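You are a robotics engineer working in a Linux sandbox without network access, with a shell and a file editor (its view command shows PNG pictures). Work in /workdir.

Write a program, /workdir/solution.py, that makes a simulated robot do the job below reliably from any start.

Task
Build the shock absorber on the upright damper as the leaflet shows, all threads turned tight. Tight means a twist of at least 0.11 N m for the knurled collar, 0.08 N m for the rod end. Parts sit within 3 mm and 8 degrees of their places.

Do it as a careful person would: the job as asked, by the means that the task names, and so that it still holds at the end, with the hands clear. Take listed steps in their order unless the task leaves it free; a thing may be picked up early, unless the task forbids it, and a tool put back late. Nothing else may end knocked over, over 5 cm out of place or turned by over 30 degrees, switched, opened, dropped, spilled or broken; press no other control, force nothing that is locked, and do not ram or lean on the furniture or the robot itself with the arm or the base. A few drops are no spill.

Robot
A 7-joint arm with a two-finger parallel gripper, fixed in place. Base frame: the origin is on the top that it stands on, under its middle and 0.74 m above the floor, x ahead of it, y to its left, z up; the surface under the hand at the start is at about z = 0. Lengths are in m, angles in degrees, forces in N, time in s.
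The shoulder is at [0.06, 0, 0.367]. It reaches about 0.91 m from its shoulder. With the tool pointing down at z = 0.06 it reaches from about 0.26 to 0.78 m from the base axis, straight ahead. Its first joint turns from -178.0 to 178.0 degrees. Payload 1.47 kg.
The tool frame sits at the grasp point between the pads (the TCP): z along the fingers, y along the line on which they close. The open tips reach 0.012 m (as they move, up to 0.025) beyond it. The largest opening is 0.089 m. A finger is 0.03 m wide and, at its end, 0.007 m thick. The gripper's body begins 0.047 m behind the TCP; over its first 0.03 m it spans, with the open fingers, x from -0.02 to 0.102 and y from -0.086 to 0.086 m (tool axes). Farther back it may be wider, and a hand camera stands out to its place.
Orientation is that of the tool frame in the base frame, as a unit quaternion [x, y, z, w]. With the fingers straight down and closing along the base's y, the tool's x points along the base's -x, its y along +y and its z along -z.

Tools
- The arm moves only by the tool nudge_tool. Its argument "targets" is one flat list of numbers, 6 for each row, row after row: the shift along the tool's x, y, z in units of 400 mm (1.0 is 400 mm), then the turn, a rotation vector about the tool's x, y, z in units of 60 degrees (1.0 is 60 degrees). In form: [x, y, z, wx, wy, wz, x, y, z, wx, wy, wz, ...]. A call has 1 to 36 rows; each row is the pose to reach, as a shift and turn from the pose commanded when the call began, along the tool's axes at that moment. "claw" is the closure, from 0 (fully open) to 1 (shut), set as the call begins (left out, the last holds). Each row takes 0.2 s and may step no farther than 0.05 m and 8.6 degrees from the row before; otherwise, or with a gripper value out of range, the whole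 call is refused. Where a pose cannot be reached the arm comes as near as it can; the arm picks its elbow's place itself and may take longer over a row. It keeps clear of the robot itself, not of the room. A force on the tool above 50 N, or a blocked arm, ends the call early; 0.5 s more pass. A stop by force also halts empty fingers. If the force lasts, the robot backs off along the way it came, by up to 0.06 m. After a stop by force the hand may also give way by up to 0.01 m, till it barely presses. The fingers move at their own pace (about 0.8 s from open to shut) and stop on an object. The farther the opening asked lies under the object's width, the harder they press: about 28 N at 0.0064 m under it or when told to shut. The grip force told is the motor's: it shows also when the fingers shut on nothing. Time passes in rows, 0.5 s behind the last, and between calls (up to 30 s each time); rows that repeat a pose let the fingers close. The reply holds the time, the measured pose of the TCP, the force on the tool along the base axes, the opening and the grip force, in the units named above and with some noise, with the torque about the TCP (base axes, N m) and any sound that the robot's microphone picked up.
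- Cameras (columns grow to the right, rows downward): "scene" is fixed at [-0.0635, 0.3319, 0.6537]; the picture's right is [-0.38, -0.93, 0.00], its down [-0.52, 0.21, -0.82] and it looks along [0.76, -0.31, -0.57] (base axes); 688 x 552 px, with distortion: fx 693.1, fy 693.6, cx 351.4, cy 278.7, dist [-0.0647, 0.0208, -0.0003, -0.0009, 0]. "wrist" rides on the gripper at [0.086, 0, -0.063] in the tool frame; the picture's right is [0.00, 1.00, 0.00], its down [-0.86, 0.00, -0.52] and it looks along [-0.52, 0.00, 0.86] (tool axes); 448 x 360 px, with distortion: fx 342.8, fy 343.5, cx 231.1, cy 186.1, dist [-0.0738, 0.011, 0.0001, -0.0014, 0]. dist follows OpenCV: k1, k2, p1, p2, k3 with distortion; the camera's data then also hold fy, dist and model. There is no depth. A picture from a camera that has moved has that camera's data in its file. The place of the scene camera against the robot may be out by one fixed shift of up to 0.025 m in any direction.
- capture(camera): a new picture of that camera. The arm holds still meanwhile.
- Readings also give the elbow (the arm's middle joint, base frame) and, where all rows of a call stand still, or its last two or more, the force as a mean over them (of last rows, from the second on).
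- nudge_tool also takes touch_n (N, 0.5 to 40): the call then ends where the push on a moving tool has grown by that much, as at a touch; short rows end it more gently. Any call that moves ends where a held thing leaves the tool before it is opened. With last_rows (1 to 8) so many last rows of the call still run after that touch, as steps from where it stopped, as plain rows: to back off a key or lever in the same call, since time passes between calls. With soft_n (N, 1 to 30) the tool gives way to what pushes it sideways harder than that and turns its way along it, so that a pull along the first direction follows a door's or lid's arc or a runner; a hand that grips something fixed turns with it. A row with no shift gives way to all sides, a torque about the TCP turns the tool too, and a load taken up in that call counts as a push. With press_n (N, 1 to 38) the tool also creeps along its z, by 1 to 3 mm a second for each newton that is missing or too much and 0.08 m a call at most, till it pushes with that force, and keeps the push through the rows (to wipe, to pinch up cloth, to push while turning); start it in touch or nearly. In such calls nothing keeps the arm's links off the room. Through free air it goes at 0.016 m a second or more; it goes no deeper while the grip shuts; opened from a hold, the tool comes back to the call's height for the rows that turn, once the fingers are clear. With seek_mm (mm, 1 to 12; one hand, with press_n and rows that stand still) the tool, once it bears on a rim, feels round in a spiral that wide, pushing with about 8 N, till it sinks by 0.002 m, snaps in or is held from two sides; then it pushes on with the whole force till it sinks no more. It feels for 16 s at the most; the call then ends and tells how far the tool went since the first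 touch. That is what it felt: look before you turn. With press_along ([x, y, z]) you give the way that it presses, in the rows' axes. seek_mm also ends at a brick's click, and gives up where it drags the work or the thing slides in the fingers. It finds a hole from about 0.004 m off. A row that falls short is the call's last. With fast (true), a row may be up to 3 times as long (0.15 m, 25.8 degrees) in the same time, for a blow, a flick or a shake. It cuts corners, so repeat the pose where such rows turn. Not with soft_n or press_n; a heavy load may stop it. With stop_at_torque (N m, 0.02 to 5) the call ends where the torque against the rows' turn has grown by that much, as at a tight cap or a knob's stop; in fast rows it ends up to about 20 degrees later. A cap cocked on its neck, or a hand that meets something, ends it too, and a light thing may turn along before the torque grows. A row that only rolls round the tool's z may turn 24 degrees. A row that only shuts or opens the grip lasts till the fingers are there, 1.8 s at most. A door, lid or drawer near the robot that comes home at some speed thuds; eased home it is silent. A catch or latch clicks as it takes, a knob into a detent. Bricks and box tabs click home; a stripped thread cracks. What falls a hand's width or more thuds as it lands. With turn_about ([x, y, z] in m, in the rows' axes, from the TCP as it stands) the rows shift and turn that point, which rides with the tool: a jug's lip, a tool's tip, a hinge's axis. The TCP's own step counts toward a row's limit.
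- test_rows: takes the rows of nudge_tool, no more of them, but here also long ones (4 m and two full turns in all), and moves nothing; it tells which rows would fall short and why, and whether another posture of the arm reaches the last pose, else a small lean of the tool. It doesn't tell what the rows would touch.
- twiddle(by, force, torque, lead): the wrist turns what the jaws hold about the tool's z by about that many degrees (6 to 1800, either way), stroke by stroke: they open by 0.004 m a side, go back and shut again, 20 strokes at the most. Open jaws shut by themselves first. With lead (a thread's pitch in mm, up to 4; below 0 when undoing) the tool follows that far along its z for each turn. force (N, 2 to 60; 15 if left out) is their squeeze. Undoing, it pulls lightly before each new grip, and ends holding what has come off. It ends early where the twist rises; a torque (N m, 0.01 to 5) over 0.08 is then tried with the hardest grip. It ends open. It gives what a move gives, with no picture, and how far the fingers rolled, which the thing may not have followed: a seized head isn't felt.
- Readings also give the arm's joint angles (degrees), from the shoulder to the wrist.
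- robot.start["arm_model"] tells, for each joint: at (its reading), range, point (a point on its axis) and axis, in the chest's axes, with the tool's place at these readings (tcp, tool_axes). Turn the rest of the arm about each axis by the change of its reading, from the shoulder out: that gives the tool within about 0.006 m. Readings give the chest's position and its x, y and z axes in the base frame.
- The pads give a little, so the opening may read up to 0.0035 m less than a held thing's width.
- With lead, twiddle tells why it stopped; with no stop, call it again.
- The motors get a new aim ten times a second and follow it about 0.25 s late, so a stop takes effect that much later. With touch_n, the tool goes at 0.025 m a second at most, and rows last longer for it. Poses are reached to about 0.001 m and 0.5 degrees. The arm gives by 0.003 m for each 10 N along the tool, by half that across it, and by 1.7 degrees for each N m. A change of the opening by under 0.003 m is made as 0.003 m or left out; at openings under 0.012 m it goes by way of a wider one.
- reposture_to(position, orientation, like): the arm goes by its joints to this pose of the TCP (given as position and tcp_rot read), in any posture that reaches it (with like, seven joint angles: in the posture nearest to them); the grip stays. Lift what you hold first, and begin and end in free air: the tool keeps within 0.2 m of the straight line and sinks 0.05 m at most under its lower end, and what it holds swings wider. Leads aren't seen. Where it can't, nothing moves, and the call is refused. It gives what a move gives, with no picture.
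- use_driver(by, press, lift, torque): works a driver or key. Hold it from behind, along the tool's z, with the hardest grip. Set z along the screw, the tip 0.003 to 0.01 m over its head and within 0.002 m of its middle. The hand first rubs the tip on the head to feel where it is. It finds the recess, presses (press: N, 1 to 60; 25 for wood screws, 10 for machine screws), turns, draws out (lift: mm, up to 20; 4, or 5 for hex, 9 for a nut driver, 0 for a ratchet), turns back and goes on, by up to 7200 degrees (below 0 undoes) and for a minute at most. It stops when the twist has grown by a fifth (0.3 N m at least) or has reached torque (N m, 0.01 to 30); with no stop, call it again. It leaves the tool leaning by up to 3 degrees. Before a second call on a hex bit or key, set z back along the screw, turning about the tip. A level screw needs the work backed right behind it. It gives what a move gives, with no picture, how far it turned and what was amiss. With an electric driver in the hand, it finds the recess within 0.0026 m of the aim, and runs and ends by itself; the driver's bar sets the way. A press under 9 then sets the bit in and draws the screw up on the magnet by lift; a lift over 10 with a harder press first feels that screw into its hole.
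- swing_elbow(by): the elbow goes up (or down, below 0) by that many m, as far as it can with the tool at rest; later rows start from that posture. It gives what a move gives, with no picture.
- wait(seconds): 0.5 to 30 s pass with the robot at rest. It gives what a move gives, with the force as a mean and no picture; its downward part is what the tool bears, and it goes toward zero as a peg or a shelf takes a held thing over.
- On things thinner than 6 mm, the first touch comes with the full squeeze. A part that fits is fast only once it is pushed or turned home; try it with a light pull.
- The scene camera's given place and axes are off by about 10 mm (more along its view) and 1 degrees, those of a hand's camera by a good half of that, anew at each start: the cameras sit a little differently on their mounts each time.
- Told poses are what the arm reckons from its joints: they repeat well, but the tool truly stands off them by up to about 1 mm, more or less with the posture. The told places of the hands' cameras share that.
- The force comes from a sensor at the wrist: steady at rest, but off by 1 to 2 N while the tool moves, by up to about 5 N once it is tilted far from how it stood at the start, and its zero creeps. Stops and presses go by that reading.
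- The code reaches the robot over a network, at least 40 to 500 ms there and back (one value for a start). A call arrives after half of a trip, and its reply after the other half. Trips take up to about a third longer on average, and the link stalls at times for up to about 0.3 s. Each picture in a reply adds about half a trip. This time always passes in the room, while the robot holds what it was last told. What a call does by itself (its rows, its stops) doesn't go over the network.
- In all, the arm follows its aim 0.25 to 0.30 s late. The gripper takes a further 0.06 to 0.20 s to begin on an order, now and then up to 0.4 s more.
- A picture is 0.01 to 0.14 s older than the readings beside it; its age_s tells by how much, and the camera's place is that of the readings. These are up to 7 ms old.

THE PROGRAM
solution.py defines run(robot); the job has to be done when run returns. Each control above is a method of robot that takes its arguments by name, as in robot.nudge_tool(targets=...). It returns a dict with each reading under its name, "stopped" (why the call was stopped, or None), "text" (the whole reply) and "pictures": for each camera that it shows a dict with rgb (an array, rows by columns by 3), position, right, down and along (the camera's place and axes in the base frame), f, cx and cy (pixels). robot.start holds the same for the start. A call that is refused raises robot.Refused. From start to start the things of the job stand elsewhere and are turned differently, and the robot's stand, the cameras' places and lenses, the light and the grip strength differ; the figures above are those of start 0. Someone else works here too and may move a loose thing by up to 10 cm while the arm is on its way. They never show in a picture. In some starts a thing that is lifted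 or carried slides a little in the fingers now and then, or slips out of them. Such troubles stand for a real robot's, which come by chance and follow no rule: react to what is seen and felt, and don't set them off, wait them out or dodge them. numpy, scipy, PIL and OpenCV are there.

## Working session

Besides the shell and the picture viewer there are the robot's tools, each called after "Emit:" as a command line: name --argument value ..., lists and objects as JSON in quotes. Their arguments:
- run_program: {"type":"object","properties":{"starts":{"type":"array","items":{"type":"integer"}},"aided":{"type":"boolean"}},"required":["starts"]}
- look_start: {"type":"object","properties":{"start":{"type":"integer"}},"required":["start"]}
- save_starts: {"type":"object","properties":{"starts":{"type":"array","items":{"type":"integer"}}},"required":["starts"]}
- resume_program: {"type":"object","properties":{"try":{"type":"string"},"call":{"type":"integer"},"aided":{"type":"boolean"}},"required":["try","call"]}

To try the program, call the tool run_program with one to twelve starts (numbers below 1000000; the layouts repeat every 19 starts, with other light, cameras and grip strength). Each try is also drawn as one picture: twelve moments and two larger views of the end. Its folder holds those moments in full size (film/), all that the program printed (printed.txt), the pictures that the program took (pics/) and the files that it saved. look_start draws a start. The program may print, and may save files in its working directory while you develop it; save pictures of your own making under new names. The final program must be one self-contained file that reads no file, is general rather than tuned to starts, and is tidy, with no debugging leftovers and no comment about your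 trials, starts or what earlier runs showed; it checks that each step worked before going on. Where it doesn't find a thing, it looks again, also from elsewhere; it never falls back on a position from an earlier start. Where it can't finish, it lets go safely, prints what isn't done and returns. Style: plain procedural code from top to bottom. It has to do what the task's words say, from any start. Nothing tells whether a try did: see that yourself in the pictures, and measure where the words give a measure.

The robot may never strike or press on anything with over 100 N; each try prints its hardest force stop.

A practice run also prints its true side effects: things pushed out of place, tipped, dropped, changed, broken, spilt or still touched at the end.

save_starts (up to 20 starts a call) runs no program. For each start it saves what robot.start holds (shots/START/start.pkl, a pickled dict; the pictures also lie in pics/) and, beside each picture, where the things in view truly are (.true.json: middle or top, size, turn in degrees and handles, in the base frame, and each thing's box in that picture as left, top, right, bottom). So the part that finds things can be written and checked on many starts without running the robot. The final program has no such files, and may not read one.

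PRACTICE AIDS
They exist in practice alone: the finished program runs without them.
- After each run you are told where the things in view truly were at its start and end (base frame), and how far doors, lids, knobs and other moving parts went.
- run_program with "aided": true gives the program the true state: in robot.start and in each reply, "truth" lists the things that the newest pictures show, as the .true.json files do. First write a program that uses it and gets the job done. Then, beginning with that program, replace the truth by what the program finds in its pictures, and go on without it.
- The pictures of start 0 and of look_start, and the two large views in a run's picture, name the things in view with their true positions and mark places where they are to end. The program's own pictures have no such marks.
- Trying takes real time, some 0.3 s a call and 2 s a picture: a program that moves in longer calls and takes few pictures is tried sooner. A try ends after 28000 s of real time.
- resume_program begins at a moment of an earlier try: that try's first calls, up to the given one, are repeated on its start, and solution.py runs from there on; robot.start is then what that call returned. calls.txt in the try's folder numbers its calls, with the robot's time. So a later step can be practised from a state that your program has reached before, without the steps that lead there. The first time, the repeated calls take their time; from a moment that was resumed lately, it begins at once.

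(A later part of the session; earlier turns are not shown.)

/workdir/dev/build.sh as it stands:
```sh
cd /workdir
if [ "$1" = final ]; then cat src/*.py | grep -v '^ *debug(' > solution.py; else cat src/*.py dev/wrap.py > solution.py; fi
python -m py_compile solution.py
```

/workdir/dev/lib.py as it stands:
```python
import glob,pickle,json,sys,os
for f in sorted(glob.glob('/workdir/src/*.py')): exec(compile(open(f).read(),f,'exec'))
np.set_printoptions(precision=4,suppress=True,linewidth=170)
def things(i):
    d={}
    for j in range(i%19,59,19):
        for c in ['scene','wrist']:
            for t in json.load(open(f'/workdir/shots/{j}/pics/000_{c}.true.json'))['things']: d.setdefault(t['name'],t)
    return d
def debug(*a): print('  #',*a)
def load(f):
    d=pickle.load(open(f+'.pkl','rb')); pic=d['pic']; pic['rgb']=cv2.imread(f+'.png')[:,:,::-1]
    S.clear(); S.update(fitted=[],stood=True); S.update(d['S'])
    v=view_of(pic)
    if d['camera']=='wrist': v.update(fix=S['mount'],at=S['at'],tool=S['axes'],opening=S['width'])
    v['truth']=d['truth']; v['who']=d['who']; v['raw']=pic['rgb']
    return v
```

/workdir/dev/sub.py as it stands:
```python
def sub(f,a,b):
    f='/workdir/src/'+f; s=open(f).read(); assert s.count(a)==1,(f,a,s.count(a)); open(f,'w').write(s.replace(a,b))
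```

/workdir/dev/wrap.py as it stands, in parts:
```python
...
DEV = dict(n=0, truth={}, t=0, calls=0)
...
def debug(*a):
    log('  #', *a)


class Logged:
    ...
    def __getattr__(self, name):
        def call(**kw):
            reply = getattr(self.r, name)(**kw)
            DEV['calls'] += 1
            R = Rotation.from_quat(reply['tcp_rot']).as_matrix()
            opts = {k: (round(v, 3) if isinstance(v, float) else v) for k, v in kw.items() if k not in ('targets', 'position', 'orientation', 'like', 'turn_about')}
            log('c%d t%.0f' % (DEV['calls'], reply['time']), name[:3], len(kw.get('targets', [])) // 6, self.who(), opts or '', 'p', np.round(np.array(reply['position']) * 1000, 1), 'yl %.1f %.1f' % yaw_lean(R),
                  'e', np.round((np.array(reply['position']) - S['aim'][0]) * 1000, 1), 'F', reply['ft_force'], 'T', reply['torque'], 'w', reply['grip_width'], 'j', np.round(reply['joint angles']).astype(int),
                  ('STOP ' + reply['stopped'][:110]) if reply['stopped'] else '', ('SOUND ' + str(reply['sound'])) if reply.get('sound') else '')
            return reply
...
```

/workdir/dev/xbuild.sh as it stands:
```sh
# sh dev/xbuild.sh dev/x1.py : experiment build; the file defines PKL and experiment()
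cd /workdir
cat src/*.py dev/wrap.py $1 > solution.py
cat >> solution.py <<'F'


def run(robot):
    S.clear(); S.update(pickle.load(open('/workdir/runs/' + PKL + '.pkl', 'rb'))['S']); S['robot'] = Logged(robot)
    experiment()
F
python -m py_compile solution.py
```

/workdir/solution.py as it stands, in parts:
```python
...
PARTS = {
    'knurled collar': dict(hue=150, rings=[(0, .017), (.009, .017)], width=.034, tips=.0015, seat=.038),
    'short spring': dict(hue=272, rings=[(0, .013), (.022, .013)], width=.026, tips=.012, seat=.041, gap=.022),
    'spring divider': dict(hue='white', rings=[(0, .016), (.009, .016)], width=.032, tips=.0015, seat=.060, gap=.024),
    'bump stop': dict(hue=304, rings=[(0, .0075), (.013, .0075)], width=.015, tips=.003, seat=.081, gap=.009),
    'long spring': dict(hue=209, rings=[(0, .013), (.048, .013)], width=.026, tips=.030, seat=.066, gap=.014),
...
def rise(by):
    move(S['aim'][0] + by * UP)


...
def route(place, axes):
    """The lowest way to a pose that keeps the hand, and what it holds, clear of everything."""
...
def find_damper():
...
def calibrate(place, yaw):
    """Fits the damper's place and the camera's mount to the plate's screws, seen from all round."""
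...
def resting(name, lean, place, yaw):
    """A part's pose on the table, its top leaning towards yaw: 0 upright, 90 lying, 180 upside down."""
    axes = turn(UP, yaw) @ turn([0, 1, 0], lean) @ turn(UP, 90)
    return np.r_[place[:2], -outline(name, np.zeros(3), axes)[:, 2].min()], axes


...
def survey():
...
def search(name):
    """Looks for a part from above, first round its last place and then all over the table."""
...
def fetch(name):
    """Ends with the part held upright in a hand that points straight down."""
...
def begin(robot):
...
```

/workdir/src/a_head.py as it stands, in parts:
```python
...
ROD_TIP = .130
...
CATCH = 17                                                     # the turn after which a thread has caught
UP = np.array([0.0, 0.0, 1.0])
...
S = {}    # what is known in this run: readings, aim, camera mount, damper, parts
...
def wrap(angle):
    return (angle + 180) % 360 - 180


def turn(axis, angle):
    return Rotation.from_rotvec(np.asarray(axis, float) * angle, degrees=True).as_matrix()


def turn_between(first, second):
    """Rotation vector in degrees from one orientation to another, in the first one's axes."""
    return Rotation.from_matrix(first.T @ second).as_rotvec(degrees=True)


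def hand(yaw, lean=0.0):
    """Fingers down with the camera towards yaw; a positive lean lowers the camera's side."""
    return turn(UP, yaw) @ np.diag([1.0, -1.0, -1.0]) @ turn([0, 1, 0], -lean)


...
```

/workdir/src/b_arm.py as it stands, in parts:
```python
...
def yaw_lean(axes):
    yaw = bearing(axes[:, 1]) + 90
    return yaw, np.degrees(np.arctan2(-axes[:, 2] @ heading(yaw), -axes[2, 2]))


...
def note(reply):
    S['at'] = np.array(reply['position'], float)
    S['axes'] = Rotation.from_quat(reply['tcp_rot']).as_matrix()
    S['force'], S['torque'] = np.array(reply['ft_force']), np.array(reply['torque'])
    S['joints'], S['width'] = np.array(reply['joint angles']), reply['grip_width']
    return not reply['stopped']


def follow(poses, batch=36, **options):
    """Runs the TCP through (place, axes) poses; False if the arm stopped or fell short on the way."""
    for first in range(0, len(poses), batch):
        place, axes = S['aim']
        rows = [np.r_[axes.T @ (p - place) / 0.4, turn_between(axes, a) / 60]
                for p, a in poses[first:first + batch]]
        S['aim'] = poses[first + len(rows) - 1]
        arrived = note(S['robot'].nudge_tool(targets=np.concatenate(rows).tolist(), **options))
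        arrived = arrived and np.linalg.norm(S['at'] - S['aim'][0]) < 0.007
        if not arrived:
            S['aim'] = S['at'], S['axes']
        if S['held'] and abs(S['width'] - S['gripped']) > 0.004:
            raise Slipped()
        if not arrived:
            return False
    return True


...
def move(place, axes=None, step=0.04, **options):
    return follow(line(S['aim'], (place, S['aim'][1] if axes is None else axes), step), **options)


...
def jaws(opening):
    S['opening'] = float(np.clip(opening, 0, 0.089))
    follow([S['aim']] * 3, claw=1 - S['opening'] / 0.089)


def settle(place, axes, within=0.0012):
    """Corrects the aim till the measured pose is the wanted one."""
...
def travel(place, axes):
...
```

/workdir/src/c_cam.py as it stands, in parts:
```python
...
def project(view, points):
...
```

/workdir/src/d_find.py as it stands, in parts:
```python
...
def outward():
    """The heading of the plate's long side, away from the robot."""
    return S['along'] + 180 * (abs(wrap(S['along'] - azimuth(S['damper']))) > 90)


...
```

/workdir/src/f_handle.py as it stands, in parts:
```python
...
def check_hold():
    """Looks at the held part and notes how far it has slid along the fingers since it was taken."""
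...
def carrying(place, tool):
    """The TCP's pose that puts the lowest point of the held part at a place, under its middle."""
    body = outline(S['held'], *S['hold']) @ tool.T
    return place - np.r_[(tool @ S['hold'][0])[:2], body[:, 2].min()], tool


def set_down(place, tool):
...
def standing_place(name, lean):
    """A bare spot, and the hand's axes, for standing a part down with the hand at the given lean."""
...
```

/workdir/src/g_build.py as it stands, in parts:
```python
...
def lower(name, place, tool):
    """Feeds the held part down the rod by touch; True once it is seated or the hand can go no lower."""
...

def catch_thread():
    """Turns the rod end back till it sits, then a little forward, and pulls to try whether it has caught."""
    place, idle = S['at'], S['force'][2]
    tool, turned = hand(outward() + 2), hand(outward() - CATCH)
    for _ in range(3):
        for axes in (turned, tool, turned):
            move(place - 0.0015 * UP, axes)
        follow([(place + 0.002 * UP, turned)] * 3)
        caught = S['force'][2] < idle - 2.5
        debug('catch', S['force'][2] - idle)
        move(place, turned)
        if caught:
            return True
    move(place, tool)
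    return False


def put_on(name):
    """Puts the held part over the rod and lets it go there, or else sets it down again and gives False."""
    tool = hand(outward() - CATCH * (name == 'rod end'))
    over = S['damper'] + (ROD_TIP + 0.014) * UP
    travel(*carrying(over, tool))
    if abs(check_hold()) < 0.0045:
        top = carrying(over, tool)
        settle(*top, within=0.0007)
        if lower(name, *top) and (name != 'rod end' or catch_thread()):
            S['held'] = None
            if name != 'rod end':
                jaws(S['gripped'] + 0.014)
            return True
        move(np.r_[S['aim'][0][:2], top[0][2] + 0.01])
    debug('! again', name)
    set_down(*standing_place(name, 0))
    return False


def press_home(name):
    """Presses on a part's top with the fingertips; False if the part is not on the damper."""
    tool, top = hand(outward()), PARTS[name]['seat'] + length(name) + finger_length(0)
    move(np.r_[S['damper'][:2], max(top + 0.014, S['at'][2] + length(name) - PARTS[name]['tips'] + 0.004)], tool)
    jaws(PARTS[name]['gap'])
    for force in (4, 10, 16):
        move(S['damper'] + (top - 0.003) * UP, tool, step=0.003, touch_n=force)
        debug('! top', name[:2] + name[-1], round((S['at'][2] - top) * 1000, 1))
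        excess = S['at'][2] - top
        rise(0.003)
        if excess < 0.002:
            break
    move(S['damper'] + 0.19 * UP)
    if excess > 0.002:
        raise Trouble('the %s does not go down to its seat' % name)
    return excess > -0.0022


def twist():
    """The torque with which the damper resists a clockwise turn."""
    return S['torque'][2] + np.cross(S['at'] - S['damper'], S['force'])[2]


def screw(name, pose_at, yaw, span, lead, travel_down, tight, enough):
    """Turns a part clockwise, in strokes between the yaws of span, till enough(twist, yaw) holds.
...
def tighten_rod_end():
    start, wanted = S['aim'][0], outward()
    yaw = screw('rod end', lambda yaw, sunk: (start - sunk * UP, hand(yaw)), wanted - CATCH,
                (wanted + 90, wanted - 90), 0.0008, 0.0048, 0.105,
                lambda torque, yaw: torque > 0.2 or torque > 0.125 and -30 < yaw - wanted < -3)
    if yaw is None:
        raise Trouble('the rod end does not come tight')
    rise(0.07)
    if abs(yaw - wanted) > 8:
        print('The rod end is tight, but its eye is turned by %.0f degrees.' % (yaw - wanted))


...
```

```bash
cd /workdir; grep -E "^c" runs/033_start15/log.txt | sed -E 's/nud //; s/ j \[.*\]  ?/ /; s/<experiment//' | cut -c1-200 | head -24
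```

```text
c1 t650 1 move  p [ 313.8 -343.1  181.4] yl -45.3 0.0 e [-0.7 -0.2 -0.1] F [-0.6, 0.0, 0.1] T [-0.02, -0.1, 0.01] w 0.01 
c2 t652 6 move<touch_down {'touch_n': 3} p [ 313.6 -341.8  165.1] yl -45.2 -0.3 e [-0.9  1.1  7.1] F [-0.7, 0.2, 0.9] T [-0.06, -0.15, 0.02] w 0.01 STOP stopped in row 6: the force on the tool changed
c3 t654 3 experiment  p [ 313.7 -342.   165. ] yl -44.8 0.3 e [ 0.1 -0.2  1.4] F [-2.5, 3.0, 4.1] T [0.12, -0.05, 0.01] w 0.01 
c4 t655 3 experiment  p [ 313.7 -342.2  165. ] yl -42.8 0.5 e [ 0.1 -0.4  1.4] F [-2.0, 3.5, 3.7] T [0.04, -0.06, 0.0] w 0.01 
c5 t657 3 experiment  p [ 313.7 -342.1  165.1] yl -41.1 0.4 e [ 0.1 -0.3  1.5] F [-1.8, 3.5, 3.7] T [0.12, -0.02, -0.16] w 0.01 
c6 t658 1 move  p [ 313.7 -342.2  165.1] yl -42.8 0.6 e [ 0.1 -0.4  0. ] F [-0.8, 2.8, 0.7] T [-0.01, -0.03, 0.04] w 0.01 
c7 t660 3 experiment  p [ 313.6 -343.   168.9] yl -42.9 0.3 e [ 0.  -1.2  0.8] F [-0.3, -0.2, 0.1] T [0.0, -0.06, 0.01] w 0.01 
c8 t661 1 move  p [ 314.2 -344.   181.8] yl -42.9 0.1 e [-0.3 -1.1  0.3] F [-0.3, -0.2, -0.1] T [-0.01, -0.06, 0.01] w 0.01 
c9 t662 1 move  p [ 314.1 -344.   181.5] yl -45.0 0.2 e [-0.4 -1.1 -0. ] F [-0.4, -0.1, 0.0] T [-0.01, -0.06, 0.01] w 0.01 
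c10 t664 6 move<touch_down {'touch_n': 3} p [ 314.2 -344.6  167.5] yl -44.9 0.2 e [-0.3 -1.7  9.5] F [-0.7, 0.1, 1.3] T [-0.01, -0.06, 0.02] w 0.01 STOP stopped in row 6: the force on the tool changed
c11 t665 3 experiment  p [ 314.2 -344.7  167.5] yl -44.9 0.2 e [ 0.  -0.1  0.5] F [-0.3, 0.2, 0.8] T [-0.04, -0.05, 0.02] w 0.01 
c12 t667 3 experiment  p [ 313.4 -341.9  167.9] yl -42.9 0.3 e [-0.8  2.7  0.9] F [-2.1, 1.9, 3.9] T [-0.06, 0.0, 0.03] w 0.01 STOP stopped in row 3: the force on the tool passed its limit at 50 N (th
c13 t669 3 experiment  p [ 313.4 -342.   167.9] yl -41.1 0.5 e [-0.8  2.6  0.9] F [-2.3, 5.3, 2.2] T [0.12, 0.03, 0.02] w 0.01 
c14 t670 3 experiment  p [ 313.3 -342.   167.9] yl -38.9 0.4 e [-0.9  2.6  0.9] F [-2.6, 6.0, 2.7] T [0.12, 0.01, 0.01] w 0.01 
c15 t672 3 experiment  p [ 313.3 -342.   167.9] yl -37.1 0.3 e [-0.9  2.6  0.9] F [-2.5, 6.1, 2.4] T [0.13, 0.03, 0.01] w 0.01 
c16 t673 3 experiment  p [ 313.3 -342.1  167.9] yl -35.4 0.3 e [-0.9  2.5  0.9] F [-2.7, 6.0, 2.8] T [0.16, 0.0, -0.22] w 0.01 
c17 t674 1 move  p [ 313.3 -342.   167.8] yl -36.7 0.3 e [-0.9  2.6  0.3] F [-1.9, 4.1, 1.6] T [0.1, -0.02, 0.02] w 0.01 
c18 t676 3 experiment  p [ 313.8 -344.8  171.6] yl -36.8 -0.1 e [-0.4 -0.2  1.1] F [-0.2, 0.0, -0.2] T [-0.03, -0.04, 0.02] w 0.01 
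c19 t677 1 move  p [ 314.5 -342.4  182.2] yl -36.8 -0.1 e [-0.   0.5  0.7] F [-0.4, -0.2, -0.1] T [0.01, -0.06, 0.01] w 0.01 
c20 t678 2 move  p [ 315.  -342.9  181.6] yl -45.0 -0.3 e [-0.2  0.7  0.1] F [0.0, -0.1, 0.1] T [0.0, -0.03, 0.02] w 0.01 
c21 t680 6 move<touch_down {'touch_n': 3} p [ 315.4 -343.7  171.7] yl -45.0 -0.1 e [ 0.2 -0.1 13.7] F [-0.2, 0.0, 0.9] T [-0.01, -0.02, 0.02] w 0.01 STOP stopped in row 5: the force on the tool change
c22 t682 3 experiment  p [ 315.7 -344.   171.6] yl -45.0 -0.0 e [ 0.3 -0.3  1.4] F [-1.1, 0.9, 5.0] T [0.02, -0.01, 0.02] w 0.01 
c23 t683 3 experiment  p [ 315.5 -343.9  171.6] yl -43.1 -0.3 e [ 0.1 -0.2  1.4] F [-0.1, -0.3, 4.7] T [-0.01, -0.07, 0.02] w 0.01 
c24 t684 3 experiment  p [ 315.8 -344.1  171.3] yl -41.1 0.1 e [ 0.4 -0.4  1.1] F [-1.0, 0.3, 5.1] T [-0.01, -0.03, 0.02] w 0.01 
```

```bash
cd /workdir; grep -h "STOP" runs/033_start15/log.txt | sed 's/.*STOP//' | sort | uniq -c | head -5; grep -n -i "stopped" runs/033_start15/calls.txt | cut -c1-500 | tail -3; ls runs/033_start15
```

```text
      1  stopped in row 3: the force on the tool passed its limit at 50 N (the readings are from after the stop); the c 
      3  stopped in row 5: the force on the tool changed by as much as was asked; the commanded pose now lies on the ro 
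      2  stopped in row 6: the force on the tool changed by as much as was asked; the commanded pose now lies on the ro 
calls.txt
film
film.png
log.txt
pics
printed.txt
solution.py
```

```bash
cd /workdir; tail -5 runs/033_start15/calls.txt | cut -c1-400; cat > dev/x1.py <<'E'
PKL='030_start15/042'
def experiment():
    y=outward(); tool=hand(y)
    top=carrying(S['damper']+(ROD_TIP+0.014)*UP,tool); settle(*top,within=0.0007)
    r=S['robot'].nudge_tool(targets=[0,0,0.01,0,0,0,0,0,.02,0,0,0,0,0,.03,0,0,0,0,0,.04,0,0,0,0,0,.05,0,0,0,0,0,.06,0,0,0],touch_n=3)
    print(r['text'])
E
sh dev/xbuild.sh dev/x1.py
```

```text
370 725.8 s nudge_tool
371 727.4 s nudge_tool
372 728.5 s nudge_tool
373 729.9 s nudge_tool
374 731.0 s nudge_tool
```

Emit:
resume_program --try "runs/030_start15" --call 318 --aided false

```text
start 15: the program ran to its end; ended at 651 s after 1 calls; force stops 0; side effects: shock end is still touched; picture: runs/034_start15/film.png
truly, at the start (base frame, m): short spring middle [0.611, -0.468, 0.011], turned 16.0 degrees; spring divider middle [0.356, -0.254, 0.005], turned 118.0 degrees; bump stop middle [0.391, -0.181, 0.007], turned -51.0 degrees; long spring middle [0.382, -0.445, 0.024], turned -30.0 degrees; spring cup middle [0.467, -0.256, 0.006], turned -143.0 degrees; knurled collar middle [0.239, -0.247, 0.005], turned 54.0 degrees; rod end middle [0.163, -0.196, 0.006], turned -58.0 degrees
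truly, at the end (base frame, m): short spring middle [0.314, -0.343, 0.052], turned 9.0 degrees; spring divider middle [0.315, -0.343, 0.065], turned 123.0 degrees; bump stop middle [0.315, -0.343, 0.088], turned -67.0 degrees; long spring middle [0.314, -0.343, 0.09], turned -21.0 degrees; spring cup middle [0.315, -0.343, 0.116], turned -149.0 degrees; knurled collar middle [0.315, -0.343, 0.037], turned 88.0 degrees; rod end middle [0.315, -0.343, 0.143], turned -45.0 degrees; leaflet middle [0.144, -0.48, 0.133], turned 138.0 degrees
time: 651.1
position: [0.3136, -0.3419, 0.1651]
tcp_rot: [0.923, -0.385, 0.0, -0.001]
ft_force: [-0.3, 1.0, 0.3]
torque: [-0.12, -0.07, 0.0]
grip_width: 0.01
grasp_force: 26.7
joint angles: [49.5, -36.8, -101.9, 133.9, -50.0, 49.9, 27.6]
elbow: [-0.0209, -0.1739, 0.595]
joints allow a turn about the tool's z of: [170.0, -210.0]
chest position: [-0.0001, 0.0001, 0.3671]
chest axes: [[1.0, 0.0, 0.0], [0.0, 1.0, 0.0], [0.0, 0.0, 1.0]]
stopped in row 6: the force on the tool changed by as much as was asked; the commanded pose now lies on the row's line, as far along as the tool got
```

```bash
cd /workdir
python - <<'E'
exec(open('dev/sub.py').read())
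s=open('src/g_build.py').read()
a=s.index('def catch_thread'); b=s.index('def press_home')
s=s[:a]+'''def catch_thread():
    """Starts the rod end's thread. It will be tight where it has caught, so that has to be at once."""
    place, idle, tool = S['at'], S['force'][2], S['aim'][1]
    pressed, turned = place - 0.0015 * UP, turn(UP, -CATCH) @ tool
    follow([(pressed, tool)] * 3)
    move(pressed, turned)
    follow([(place + 0.002 * UP, turned)] * 3)
    debug('catch', S['force'][2] - idle)
    if S['force'][2] > idle - 2.5:
        return False
    move(place, turned)
    idle = twist()
    follow([(place, turn(UP, -back) @ tool) for back in range(CATCH, 0, -2)], stop_at_torque=0.15)
    debug('! back', round(twist() - idle, 2), round(wrap(yaw_lean(S['axes'])[0] - outward()), 1))
    return twist() > idle - 0.08 or not move(place + 0.005 * UP, step=0.001, touch_n=6)


def put_on(name):
    """Puts the held part over the rod and lets it go there, or else sets it down again and gives False."""
    tool = hand(outward())
    over = S['damper'] + (ROD_TIP + 0.014) * UP
    travel(*carrying(over, tool))
    for _ in range(3 if name == 'rod end' else 1):
        if abs(check_hold()) > 0.0045:
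            break
        top = carrying(over, tool)
        settle(*top, within=0.0007)
        if lower(name, *top) and (name != 'rod end' or catch_thread()):
            S['held'] = None
            if name != 'rod end':
                jaws(S['gripped'] + 0.014)
            return True
        move(np.r_[S['aim'][0][:2], top[0][2]])
        move(*top)
    debug('! again', name)
    set_down(*standing_place(name, 0))
    return False


'''+s[b:]
open('src/g_build.py','w').write(s)
sub('g_build.py',"""    start, wanted = S['aim'][0], outward()
    yaw = screw('rod end', lambda yaw, sunk: (start - sunk * UP, hand(yaw)), wanted - CATCH,
""","""    start, wanted = S['at'], outward()
    yaw = wanted + wrap(yaw_lean(S['aim'][1])[0] - wanted)
    yaw = screw('rod end', lambda yaw, sunk: (start - sunk * UP, hand(yaw)), yaw,
""")
sub('b_arm.py','''    for first in range(0, len(poses), batch):
        place, axes = S['aim']
        rows = [np.r_[axes.T @ (p - place) / 0.4, turn_between(axes, a) / 60]
                for p, a in poses[first:first + batch]]
        S['aim'] = poses[first + len(rows) - 1]
        arrived = note(S['robot'].nudge_tool(targets=np.concatenate(rows).tolist(), **options))
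        arrived = arrived and np.linalg.norm(S['at'] - S['aim'][0]) < 0.007
        if not arrived:
            S['aim'] = S['at'], S['axes']
''','''    for first in range(0, len(poses), 36):
        path = [S['aim']] + poses[first:first + 36]
        (place, axes), S['aim'] = path[0], path[-1]
        rows = [np.r_[axes.T @ (p - place) / 0.4, turn_between(axes, a) / 60] for p, a in path[1:]]
        stop = note(S['robot'].nudge_tool(targets=np.concatenate(rows).tolist(), **options))
        arrived = not stop and np.linalg.norm(S['at'] - S['aim'][0]) < 0.007
        if not arrived:
            S['aim'] = nearest(path) if "row's line" in stop else (S['at'], S['axes'])
''')
sub('b_arm.py','''    return not reply['stopped']


def follow(poses, batch=36, **options):''','''    return reply['stopped'] or ''


def nearest(path):
    """The pose along a path that is nearest to the measured one."""
    poses = [(a[0] + (b[0] - a[0]) * share, a[1] @ turn(turn_between(a[1], b[1]), share))
             for a, b in zip(path, path[1:]) for share in np.linspace(0, 1, 26)]
    return min(poses, key=lambda pose: np.hypot(1000 * np.linalg.norm(pose[0] - S['at']),
                                                np.linalg.norm(turn_between(pose[1], S['axes']))))


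def follow(poses, **options):''')
E
grep -n "note(\|batch" src/*.py; sed -i "s/reply\['stopped'\]\[:110\]/reply['stopped'][:250]/" dev/wrap.py; sh dev/build.sh
```

```text
src/b_arm.py:122:def note(reply):
src/b_arm.py:144:        stop = note(S['robot'].nudge_tool(targets=np.concatenate(rows).tolist(), **options))
src/b_arm.py:218:            note(S['robot'].swing_elbow(by=0.3))
src/b_arm.py:229:        note(S['robot'].reposture_to(position=place.tolist(), like=posture(place, axes, easy=False).tolist(),
src/z_run.py:7:    note(start)
```

Emit:
run_program --starts '[12,13,15,16,17,18]' --aided true

```text
start 12: the program ran to its end; ended at 838 s after 406 calls; force stops 0; side effects: none; picture: runs/035_start12/film.png
truly, at the start (base frame, m): short spring middle [-0.004, -0.36, 0.011], turned -154.0 degrees; spring divider middle [0.128, -0.369, 0.005], turned -87.0 degrees; bump stop middle [0.101, -0.473, 0.007], turned 108.0 degrees; long spring middle [0.168, -0.449, 0.024], turned -106.0 degrees; spring cup middle [0.023, -0.659, 0.006], turned -130.0 degrees; knurled collar middle [0.036, -0.56, 0.005], turned -129.0 degrees; rod end middle [-0.005, -0.212, 0.006], turned -82.0 degrees
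truly, at the end (base frame, m): short spring middle [0.03, -0.465, 0.052], turned -132.0 degrees; spring divider middle [0.03, -0.465, 0.065], turned -99.0 degrees; bump stop middle [0.03, -0.465, 0.088], turned 53.0 degrees; long spring middle [0.03, -0.465, 0.09], turned -120.0 degrees; spring cup middle [0.03, -0.465, 0.116], turned -127.0 degrees; knurled collar middle [0.03, -0.465, 0.037], turned -130.0 degrees; rod end middle [0.03, -0.465, 0.138], turned -89.0 degrees; leaflet middle [-0.174, -0.445, 0.133], turned 90.0 degrees
The shock absorber is built.

start 13: the program ran to its end; ended at 739 s after 379 calls; force stops 0; side effects: none; picture: runs/035_start13/film.png
truly, at the start (base frame, m): short spring middle [0.509, 0.407, 0.011], turned 145.0 degrees; spring divider middle [0.316, 0.334, 0.005], turned 127.0 degrees; bump stop middle [0.418, 0.385, 0.007], turned -103.0 degrees; long spring middle [0.224, 0.336, 0.024], turned 6.0 degrees; spring cup middle [0.481, 0.454, 0.006], turned -133.0 degrees; knurled collar middle [0.277, 0.261, 0.005], turned -116.0 degrees; rod end middle [0.345, 0.421, 0.006], turned -107.0 degrees; leaflet middle [0.508, 0.121, 0.133], turned -135.0 degrees
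truly, at the end (base frame, m): short spring middle [0.378, 0.28, 0.052], turned 154.0 degrees; spring divider middle [0.378, 0.279, 0.065], turned -149.0 degrees; bump stop middle [0.379, 0.279, 0.088], turned -111.0 degrees; long spring middle [0.378, 0.28, 0.09], turned -13.0 degrees; spring cup middle [0.378, 0.28, 0.116], turned -151.0 degrees; knurled collar middle [0.378, 0.279, 0.037], turned -105.0 degrees; rod end middle [0.378, 0.279, 0.138], turned 45.0 degrees; leaflet middle [0.508, 0.121, 0.133], turned -135.0 degrees
The shock absorber is built.

start 15: the program ran to its end; ended at 958 s after 448 calls; force stops 0; side effects: none; picture: runs/035_start15/film.png
truly, at the start (base frame, m): short spring middle [0.611, -0.468, 0.011], turned 16.0 degrees; spring divider middle [0.356, -0.254, 0.005], turned 118.0 degrees; bump stop middle [0.391, -0.181, 0.007], turned -51.0 degrees; long spring middle [0.382, -0.445, 0.024], turned -30.0 degrees; spring cup middle [0.467, -0.256, 0.006], turned -143.0 degrees; knurled collar middle [0.239, -0.247, 0.005], turned 54.0 degrees; rod end middle [0.163, -0.196, 0.006], turned -58.0 degrees
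truly, at the end (base frame, m): short spring middle [0.314, -0.343, 0.052], turned 9.0 degrees; spring divider middle [0.315, -0.343, 0.065], turned 120.0 degrees; bump stop middle [0.315, -0.343, 0.088], turned -67.0 degrees; long spring middle [0.315, -0.343, 0.09], turned -22.0 degrees; spring cup middle [0.315, -0.343, 0.116], turned -156.0 degrees; knurled collar middle [0.315, -0.343, 0.037], turned 29.0 degrees; rod end middle [0.315, -0.343, 0.138], turned -45.0 degrees; leaflet middle [0.156, -0.473, 0.133], turned 135.0 degrees
The shock absorber is built.

start 16: the program ran to its end; ended at 758 s after 375 calls; force stops 0; side effects: none; picture: runs/035_start16/film.png
truly, at the start (base frame, m): short spring middle [0.549, 0.007, 0.011], turned 93.0 degrees; spring divider middle [0.44, 0.07, 0.005], turned 37.0 degrees; bump stop middle [0.608, 0.016, 0.007], turned 126.0 degrees; long spring middle [0.392, 0.016, 0.024], turned -169.0 degrees; spring cup middle [0.616, 0.067, 0.006], turned 57.0 degrees; knurled collar middle [0.31, 0.067, 0.005], turned 4.0 degrees; rod end middle [0.429, 0.161, 0.006], turned 176.0 degrees; leaflet middle [0.366, -0.179, 0.133], turned 180.0 degrees
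truly, at the end (base frame, m): short spring middle [0.466, -0.019, 0.052], turned 94.0 degrees; spring divider middle [0.465, -0.02, 0.065], turned -14.0 degrees; bump stop middle [0.465, -0.02, 0.088], turned 134.0 degrees; long spring middle [0.465, -0.02, 0.09], turned -171.0 degrees; spring cup middle [0.465, -0.02, 0.116], turned 49.0 degrees; knurled collar middle [0.465, -0.02, 0.037], turned -11.0 degrees; rod end middle [0.465, -0.02, 0.138], turned 1.0 degrees; leaflet middle [0.366, -0.179, 0.133], turned 180.0 degrees
The shock absorber is built.

start 17: the program ran to its end; ended at 874 s after 405 calls; force stops 0; side effects: none; picture: runs/035_start17/film.png
truly, at the start (base frame, m): short spring middle [0.431, 0.414, 0.011], turned 75.0 degrees; spring divider middle [0.356, 0.241, 0.005], turned -135.0 degrees; bump stop middle [0.599, 0.316, 0.007], turned -125.0 degrees; long spring middle [0.349, 0.415, 0.024], turned -153.0 degrees; spring cup middle [0.503, 0.487, 0.006], turned 42.0 degrees; knurled collar middle [0.272, 0.226, 0.005], turned -53.0 degrees; rod end middle [0.563, 0.423, 0.006], turned 130.0 degrees; leaflet middle [0.429, 0.107, 0.133], turned -130.0 degrees
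truly, at the end (base frame, m): short spring middle [0.414, 0.315, 0.052], turned 67.0 degrees; spring divider middle [0.414, 0.314, 0.065], turned 172.0 degrees; bump stop middle [0.413, 0.315, 0.088], turned -129.0 degrees; long spring middle [0.413, 0.314, 0.09], turned -163.0 degrees; spring cup middle [0.414, 0.314, 0.116], turned 40.0 degrees; knurled collar middle [0.414, 0.315, 0.037], turned -55.0 degrees; rod end middle [0.414, 0.315, 0.138], turned 45.0 degrees; leaflet middle [0.429, 0.107, 0.133], turned -130.0 degrees
The shock absorber is built.

start 18: the program ran to its end; ended at 825 s after 391 calls; force stops 0; side effects: none; picture: runs/035_start18/film.png
truly, at the start (base frame, m): short spring middle [0.189, -0.268, 0.011], turned -166.0 degrees; spring divider middle [0.245, -0.434, 0.005], turned 100.0 degrees; bump stop middle [0.421, -0.277, 0.007], turned -30.0 degrees; long spring middle [0.24, -0.234, 0.024], turned 94.0 degrees; spring cup middle [0.311, -0.25, 0.006], turned -28.0 degrees; knurled collar middle [0.33, -0.43, 0.005], turned -72.0 degrees; rod end middle [0.33, -0.195, 0.006], turned -50.0 degrees; leaflet middle [0.086, -0.473, 0.133], turned 135.0 degrees
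truly, at the end (base frame, m): short spring middle [0.244, -0.344, 0.052], turned -108.0 degrees; spring divider middle [0.244, -0.343, 0.065], turned 143.0 degrees; bump stop middle [0.244, -0.343, 0.088], turned -37.0 degrees; long spring middle [0.244, -0.343, 0.09], turned 102.0 degrees; spring cup middle [0.244, -0.343, 0.116], turned -7.0 degrees; knurled collar middle [0.244, -0.343, 0.037], turned -54.0 degrees; rod end middle [0.244, -0.343, 0.138], turned -45.0 degrees; leaflet middle [0.086, -0.473, 0.133], turned 135.0 degrees
The shock absorber is built.
```

```bash
cd /workdir; python dev/sum.py runs/035_*
```

```text
== 035_start12 c406 t838 The shock absorber is built.
    knr:72.4 65.9 61.2 shg:52.8 spr:70.2 63.4 bup:128.9 122.2 81.2 log:65.5 spp:128.4 122.5 109.8 rod:130.2 127.9
    C 0.462 1452.271 -27.271 | shg 0.5 | spr 0.4 | bup 0.2 | log 0.1 | spp 0.5 | ! back -0.02 -1.0 | R 0.379 2161.418 -2.418
== 035_start13 c379 t739 The shock absorber is built.
    knr:73.4 72.1 63.4 shg:52.7 spr:70.2 63.2 bup:122.0 81.2 log:68.5 65.9 spp:110.0 rod:130.1 128.1
    C 0.373 1444.191 101.308 | shg 0.1 | spr 0.1 | bup -0.1 | log -0.1 | spp 0.0 | SLIDE@039 [0.  1.4 0.6] tilt 1 | ! back -0.03 -1.1 | R 0.309 2161.254 -2.254
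== 035_start15 c448 t958 The shock absorber is built.
    knr:73.1 61.8 shg:52.7 spr:70.6 68.7 65.0 63.2 61.5 bup:80.8 log:66.0 spp:109.8 rod:129.9 128.1
    c58 t106 nud 2 move<take<fetch<fit STOP stopped in row 2: the held thing left the tool; the commanded pos | ! slipped knurled collar [ 239. -244.   91.] | C 0.279 1472.397 87.244 | shg -0.1 | SLIDE@028 [-0.4  0.   0.1] tilt 10 | ! slide spring divider 1.6 | SLIDE@029 [-0.9  0.2 -0.1] tilt 8 | ! slide spring divider 1.2 | spr -0.1 | bup -0.4 | log -0.2 | spp -0.2 | ! back -0.03 -1.2 | R 0.378 2161.912 -2.912
== 035_start16 c375 t758 The shock absorber is built.
    knr:63.2 shg:52.3 spr:62.7 bup:128.7 81.0 log:65.6 spp:110.2 rod:129.8 127.9
    C 0.200 1432.726 -7.726 | shg 0.4 | spr 0.4 | bup 0.1 | log 0.2 | spp 0.1 | ! back -0.02 -1.1 | R 0.368 2161.879 -2.879
== 035_start17 c405 t874 The shock absorber is built.
    knr:62.7 shg:52.2 spr:60.9 bup:80.8 log:65.4 spp:122.4 114.3 110.2 rod:130.4 128.5
    C 0.224 1456.000 -26.000 | shg 0.1 | spr 0.2 | bup 0.0 | log 0.0 | spp 0.6 | ! back -0.02 -0.8 | R 0.429 2162.091 -3.091
== 035_start18 c391 t825 The shock absorber is built.
    knr:73.1 62.6 shg:52.9 spr:70.3 70.3 62.3 bup:127.8 122.2 81.0 log:66.0 spp:110.1 rod:130.4 128.3
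    C 0.196 1437.140 -11.640 | shg 0.1 | spr 0.3 | bup -0.1 | log 0.0 | spp 0.2 | ! back -0.01 -1.1 | R 0.449 2162.557 -3.557
```

View /workdir/runs/035_start12/film.png

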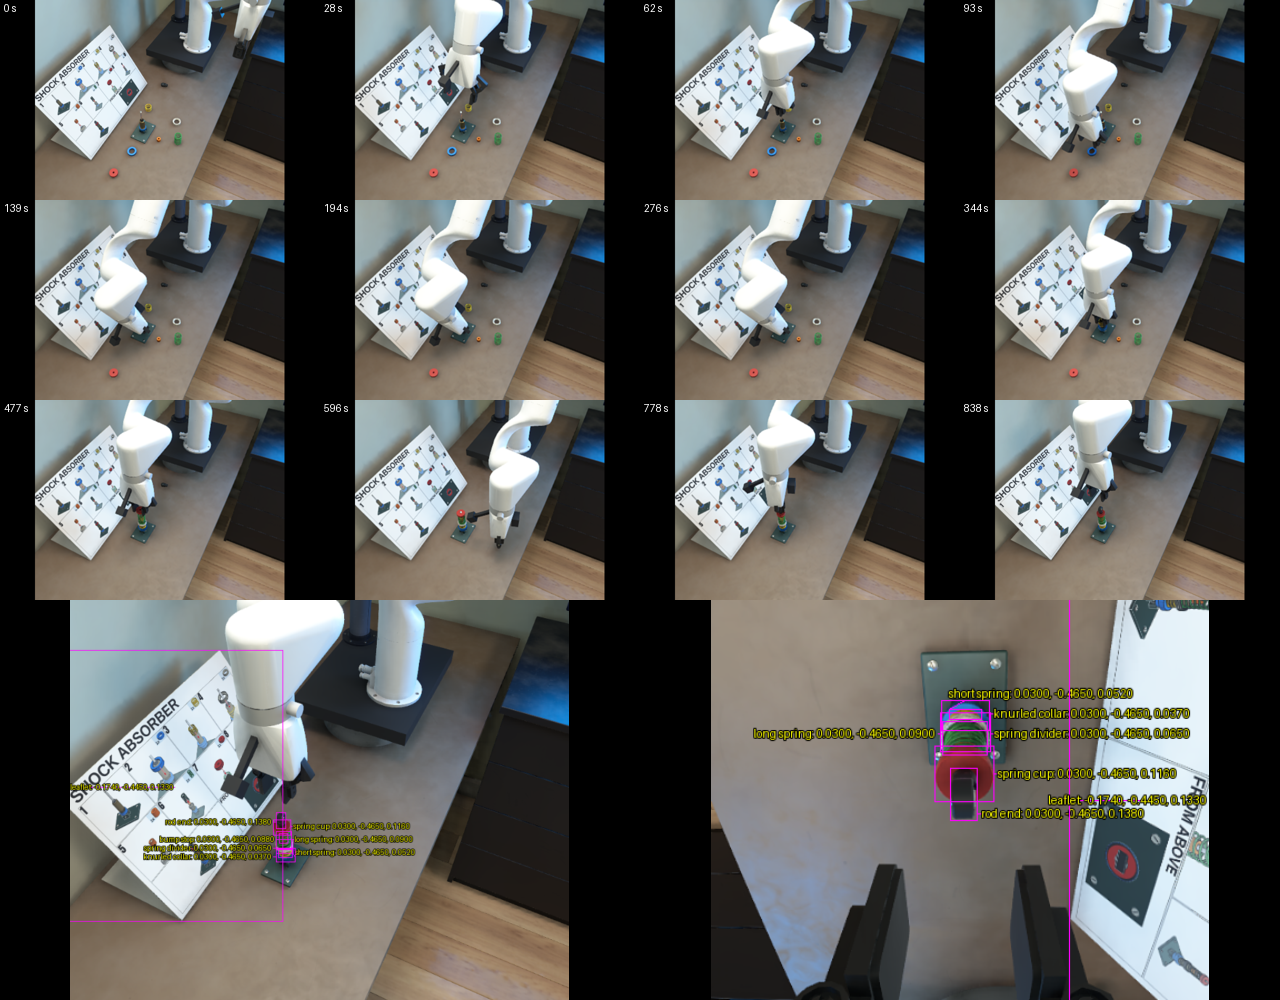

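```bash
cd /workdir
grep "PIC" runs/035_start16/log.txt | cut -c1-70 | sed -n '15,36p' | tr '\n' ';'; python - <<'E'
exec(open('dev/lib.py').read())
ims=[]
for f in sorted(glob.glob('runs/035_start16/*.pkl')):
    v=load(f[:-4])
    if 'take' in v['who'] and len(ims)<7:
        name=S['held']; p=project(v,S['at']+S['axes']@S['hold'][0]).astype(int)
        im=v['raw'][max(p[1]-60,0):p[1]+60,p[0]-50:p[0]+50,::-1]
        im=cv2.copyMakeBorder(im,0,120-im.shape[0],0,0,0)
        ims.append(cv2.resize(im,None,fx=2.6,fy=2.6,interpolation=cv2.INTER_CUBIC))
cv2.imwrite('w/m.png',np.hstack(ims))
E
```

```text
c50 PIC 014 wrist look<scan<inspect<fetch<fit ;c56 PIC 015 wrist look<take<fetch<fit TRUE in hand [ 0.2  0.3 20.8] ti;c59 PIC 016 wrist look<check_hold<put_on<fit TRUE in hand [ 0.8  0.6 2;c121 PIC 017 wrist look<scan<inspect<fetch<fit ;c127 PIC 018 wrist look<take<fetch<fit TRUE in hand [-0.3 -0.1 26. ] t;c130 PIC 019 wrist look<check_hold<put_on<fit TRUE in hand [-0.4 -0.4 ;c142 PIC 020 wrist look<scan<inspect<fetch<fit ;c148 PIC 021 wrist look<take<fetch<fit TRUE in hand [ 0.5  0.1 21.7] t;c151 PIC 022 wrist look<check_hold<put_on<fit TRUE in hand [ 0.9  0.1 ;c164 PIC 023 wrist look<scan<inspect<fetch<fit ;c175 PIC 024 wrist look<scan<inspect<fetch<fit ;c179 PIC 025 wrist look<scan<inspect<fetch<fit ;c185 PIC 026 wrist look<take<fetch<fit TRUE in hand [ 1.6  0.4 20.3] t;c188 PIC 027 wrist look<check_hold<put_on<fit TRUE in hand [ 1.4  0.2 ;c202 PIC 028 wrist look<scan<inspect<fetch<fit ;c208 PIC 029 wrist look<take<fetch<fit TRUE in hand [ 0.1  0.1 30.9] t;c211 PIC 030 wrist look<check_hold<put_on<fit TRUE in hand [ 0.2 -0.1 ;c225 PIC 031 wrist look<scan<inspect<fetch<fit ;c231 PIC 032 wrist look<take<fetch<fit TRUE in hand [-0.9  0.2 21.9] t;c235 PIC 033 wrist look<check_hold<put_on<fit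 TRUE in hand [ 0.   0.3 ;c245 PIC 034 wrist look<scan<inspect<fetch<fit ;c251 PIC 035 wrist look<take<stand_up<fetch<fit TRUE in hand [-6.2 -0.;
```

View /workdir/w/m.png

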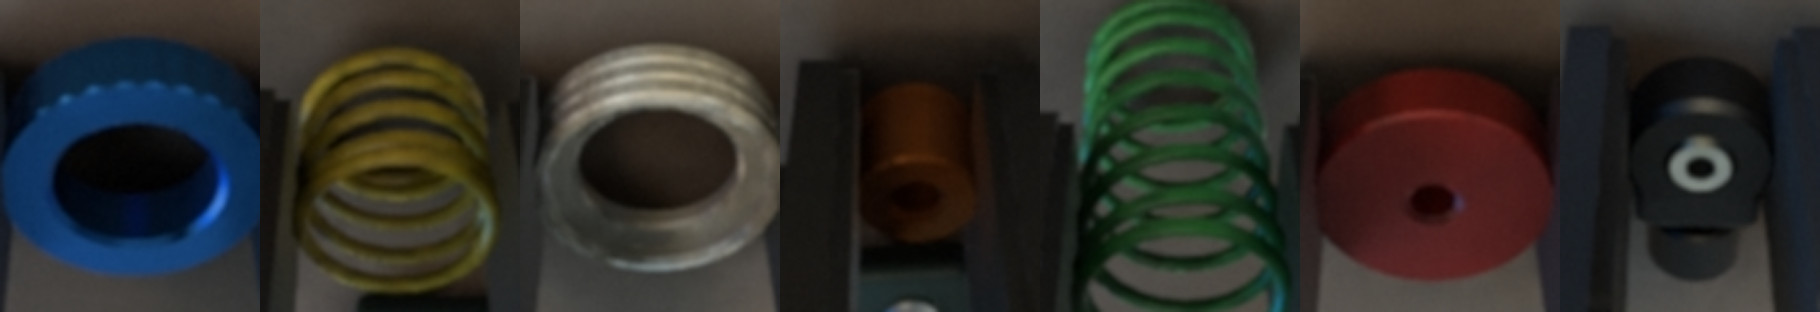

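```bash
cd /workdir; cat > dev/x3.py <<'E'


def run(robot):
    robot = Logged(robot)
    begin(robot)
    calibrate(*find_damper())
    survey()
    for name in list(PARTS)[:6]:
        fetch(name)
        p = S['aim'][0]
        goal = carrying(S['damper'] + (ROD_TIP + 0.014) * UP, hand(outward()))
        poses = route(*goal)
        k = max(1, int(len(poses) * 0.55))
        follow(poses[:k])
        S['held'] = None
        z = S['at'].copy()
        follow(poses[k:k + 4] or [S['aim']], claw=1 - (S['gripped'] + 0.008) / 0.089)
        S['opening'] = S['gripped'] + 0.008
        robot.wait(seconds=3)
        S['places'][name] = resting(name, 0, z, 0)
        rise(0.05)
        search(name)
        t = DEV['truth'][name]
        print(name, np.round(z, 3), t['centre'], t['tilt'], name in S['places'] and (np.round(S['places'][name][0], 3), round(S['places'][name][1][2, 2], 1)))
E
cat src/*.py dev/wrap.py dev/x3.py > solution.py
```

```text
(no output)
```

Emit:
run_program --starts '[0,1,8]' --aided true

```text
start 0: the program ran to its end; ended at 293 s after 205 calls; force stops 0; side effects: none; picture: runs/036_start0/film.png
truly, at the start (base frame, m): short spring middle [0.599, -0.086, 0.011], turned 87.0 degrees; spring divider middle [0.512, 0.079, 0.005], turned -142.0 degrees; bump stop middle [0.387, 0.057, 0.007], turned 68.0 degrees; long spring middle [0.672, 0.147, 0.024], turned 160.0 degrees; spring cup middle [0.676, 0.072, 0.006], turned 105.0 degrees; knurled collar middle [0.582, 0.12, 0.005], turned -11.0 degrees; rod end middle [0.456, 0.036, 0.006], turned -103.0 degrees; leaflet middle [0.531, -0.219, 0.133], turned -180.0 degrees
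truly, at the end (base frame, m): short spring middle [0.607, -0.038, 0.017], turned 74.0 degrees; spring divider middle [0.566, 0.027, 0.009], turned -139.0 degrees; bump stop middle [0.502, 0.003, 0.007], turned 157.0 degrees; long spring middle [0.625, 0.074, 0.013], turned 131.0 degrees; spring cup middle [0.601, -0.002, 0.012], turned 87.0 degrees; knurled collar middle [0.579, 0.052, 0.005], turned -8.0 degrees; rod end middle [0.458, 0.035, 0.006], turned -103.0 degrees
knurled collar [0.58  0.084 0.17 ] [0.579, 0.052, 0.005] 0 (array([0.578, 0.052, 0.004]), np.float64(1.0))
short spring [ 0.625 -0.046  0.182] [0.607, -0.038, 0.017] 0 False
spring divider [0.53  0.052 0.172] [0.535, 0.027, 0.016] 90 (array([0.534, 0.027, 0.016]), np.float64(0.0))
bump stop [0.459 0.038 0.18 ] [0.502, 0.003, 0.007] 90 (array([0.502, 0.003, 0.006]), np.float64(1.0))
long spring [0.639 0.075 0.202] [0.625, 0.074, 0.013] 90 (array([0.624, 0.074, 0.013]), np.float64(0.0))
spring cup [0.632 0.025 0.177] [0.601, -0.002, 0.012] 0 False

start 1: the program ran to its end; ended at 254 s after 169 calls; force stops 0; side effects: none; picture: runs/036_start1/film.png
truly, at the start (base frame, m): short spring middle [0.351, 0.485, 0.011], turned 167.0 degrees; spring divider middle [0.335, 0.292, 0.005], turned -108.0 degrees; bump stop middle [0.418, 0.459, 0.007], turned -56.0 degrees; long spring middle [0.323, 0.416, 0.024], turned 158.0 degrees; spring cup middle [0.289, 0.508, 0.006], turned -48.0 degrees; knurled collar middle [0.528, 0.557, 0.005], turned -14.0 degrees; rod end middle [0.475, 0.483, 0.006], turned 24.0 degrees; leaflet middle [0.542, 0.232, 0.133], turned -135.0 degrees
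truly, at the end (base frame, m): short spring middle [0.256, 0.459, 0.013], turned -171.0 degrees; spring divider middle [0.333, 0.34, 0.005], turned -120.0 degrees; bump stop middle [0.344, 0.472, 0.007], turned -151.0 degrees; long spring middle [0.26, 0.498, 0.013], turned -95.0 degrees; spring cup middle [0.315, 0.544, 0.006], turned -142.0 degrees; knurled collar middle [0.347, 0.377, 0.008], turned -17.0 degrees; rod end middle [0.475, 0.483, 0.006], turned 24.0 degrees; leaflet middle [0.542, 0.232, 0.133], turned -135.0 degrees
knurled collar [0.294 0.36  0.176] [0.347, 0.377, 0.008] 12 (array([0.348, 0.376, 0.004]), np.float64(1.0))
short spring [0.374 0.453 0.181] [0.256, 0.459, 0.013] 90 (array([0.255, 0.456, 0.013]), np.float64(0.0))
spring divider [0.355 0.316 0.172] [0.333, 0.34, 0.005] 0 (array([0.331, 0.338, 0.004]), np.float64(1.0))
bump stop [0.417 0.42  0.172] [0.344, 0.472, 0.007] 90 (array([0.344, 0.47 , 0.006]), np.float64(1.0))
long spring [0.356 0.408 0.199] [0.26, 0.498, 0.013] 90 (array([0.259, 0.497, 0.013]), np.float64(0.0))
spring cup [0.337 0.486 0.202] [0.315, 0.544, 0.006] 180 (array([0.316, 0.544, 0.006]), np.float64(1.0))

start 8: the program ran to its end; ended at 299 s after 191 calls; force stops 0; side effects: shock cup on the floor; picture: runs/036_start8/film.png
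truly, at the start (base frame, m): short spring middle [0.285, -0.197, 0.011], turned -156.0 degrees; spring divider middle [0.321, -0.112, 0.005], turned 16.0 degrees; bump stop middle [0.557, -0.506, 0.007], turned 86.0 degrees; long spring middle [0.483, -0.398, 0.024], turned 119.0 degrees; spring cup middle [0.447, -0.325, 0.006], turned -12.0 degrees; knurled collar middle [0.533, -0.294, 0.005], turned -53.0 degrees; rod end middle [0.401, -0.164, 0.006], turned 22.0 degrees
truly, at the end (base frame, m): short spring middle [0.278, 0.003, 0.011], turned 125.0 degrees; spring divider middle [0.349, -0.189, 0.005], turned 12.0 degrees; bump stop middle [0.353, -0.372, 0.007], turned 121.0 degrees; long spring middle [0.394, -0.369, 0.013], turned -128.0 degrees; knurled collar middle [0.433, -0.297, 0.005], turned -95.0 degrees; rod end middle [0.401, -0.164, 0.006], turned 22.0 degrees
knurled collar [ 0.466 -0.282  0.175] [0.435, -0.297, 0.005] 0 (array([ 0.433, -0.297,  0.004]), np.float64(1.0))
short spring [ 0.308 -0.23   0.186] [0.278, 0.003, 0.011] 180 (array([0.277, 0.006, 0.011]), np.float64(1.0))
spring divider [ 0.349 -0.188  0.178] [0.349, -0.189, 0.005] 0 (array([ 0.347, -0.188,  0.004]), np.float64(1.0))
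bump stop [ 0.452 -0.409  0.167] [0.353, -0.372, 0.007] 90 (array([ 0.35 , -0.371,  0.006]), np.float64(1.0))
long spring [ 0.415 -0.355  0.207] [0.394, -0.369, 0.013] 90 (array([ 0.395, -0.37 ,  0.013]), np.float64(0.0))
spring cup [ 0.406 -0.321  0.173] [2.203, 1.154, -0.725] 90 False
```

```bash
cd /workdir
sh dev/build.sh
```

```text
(no output)
```

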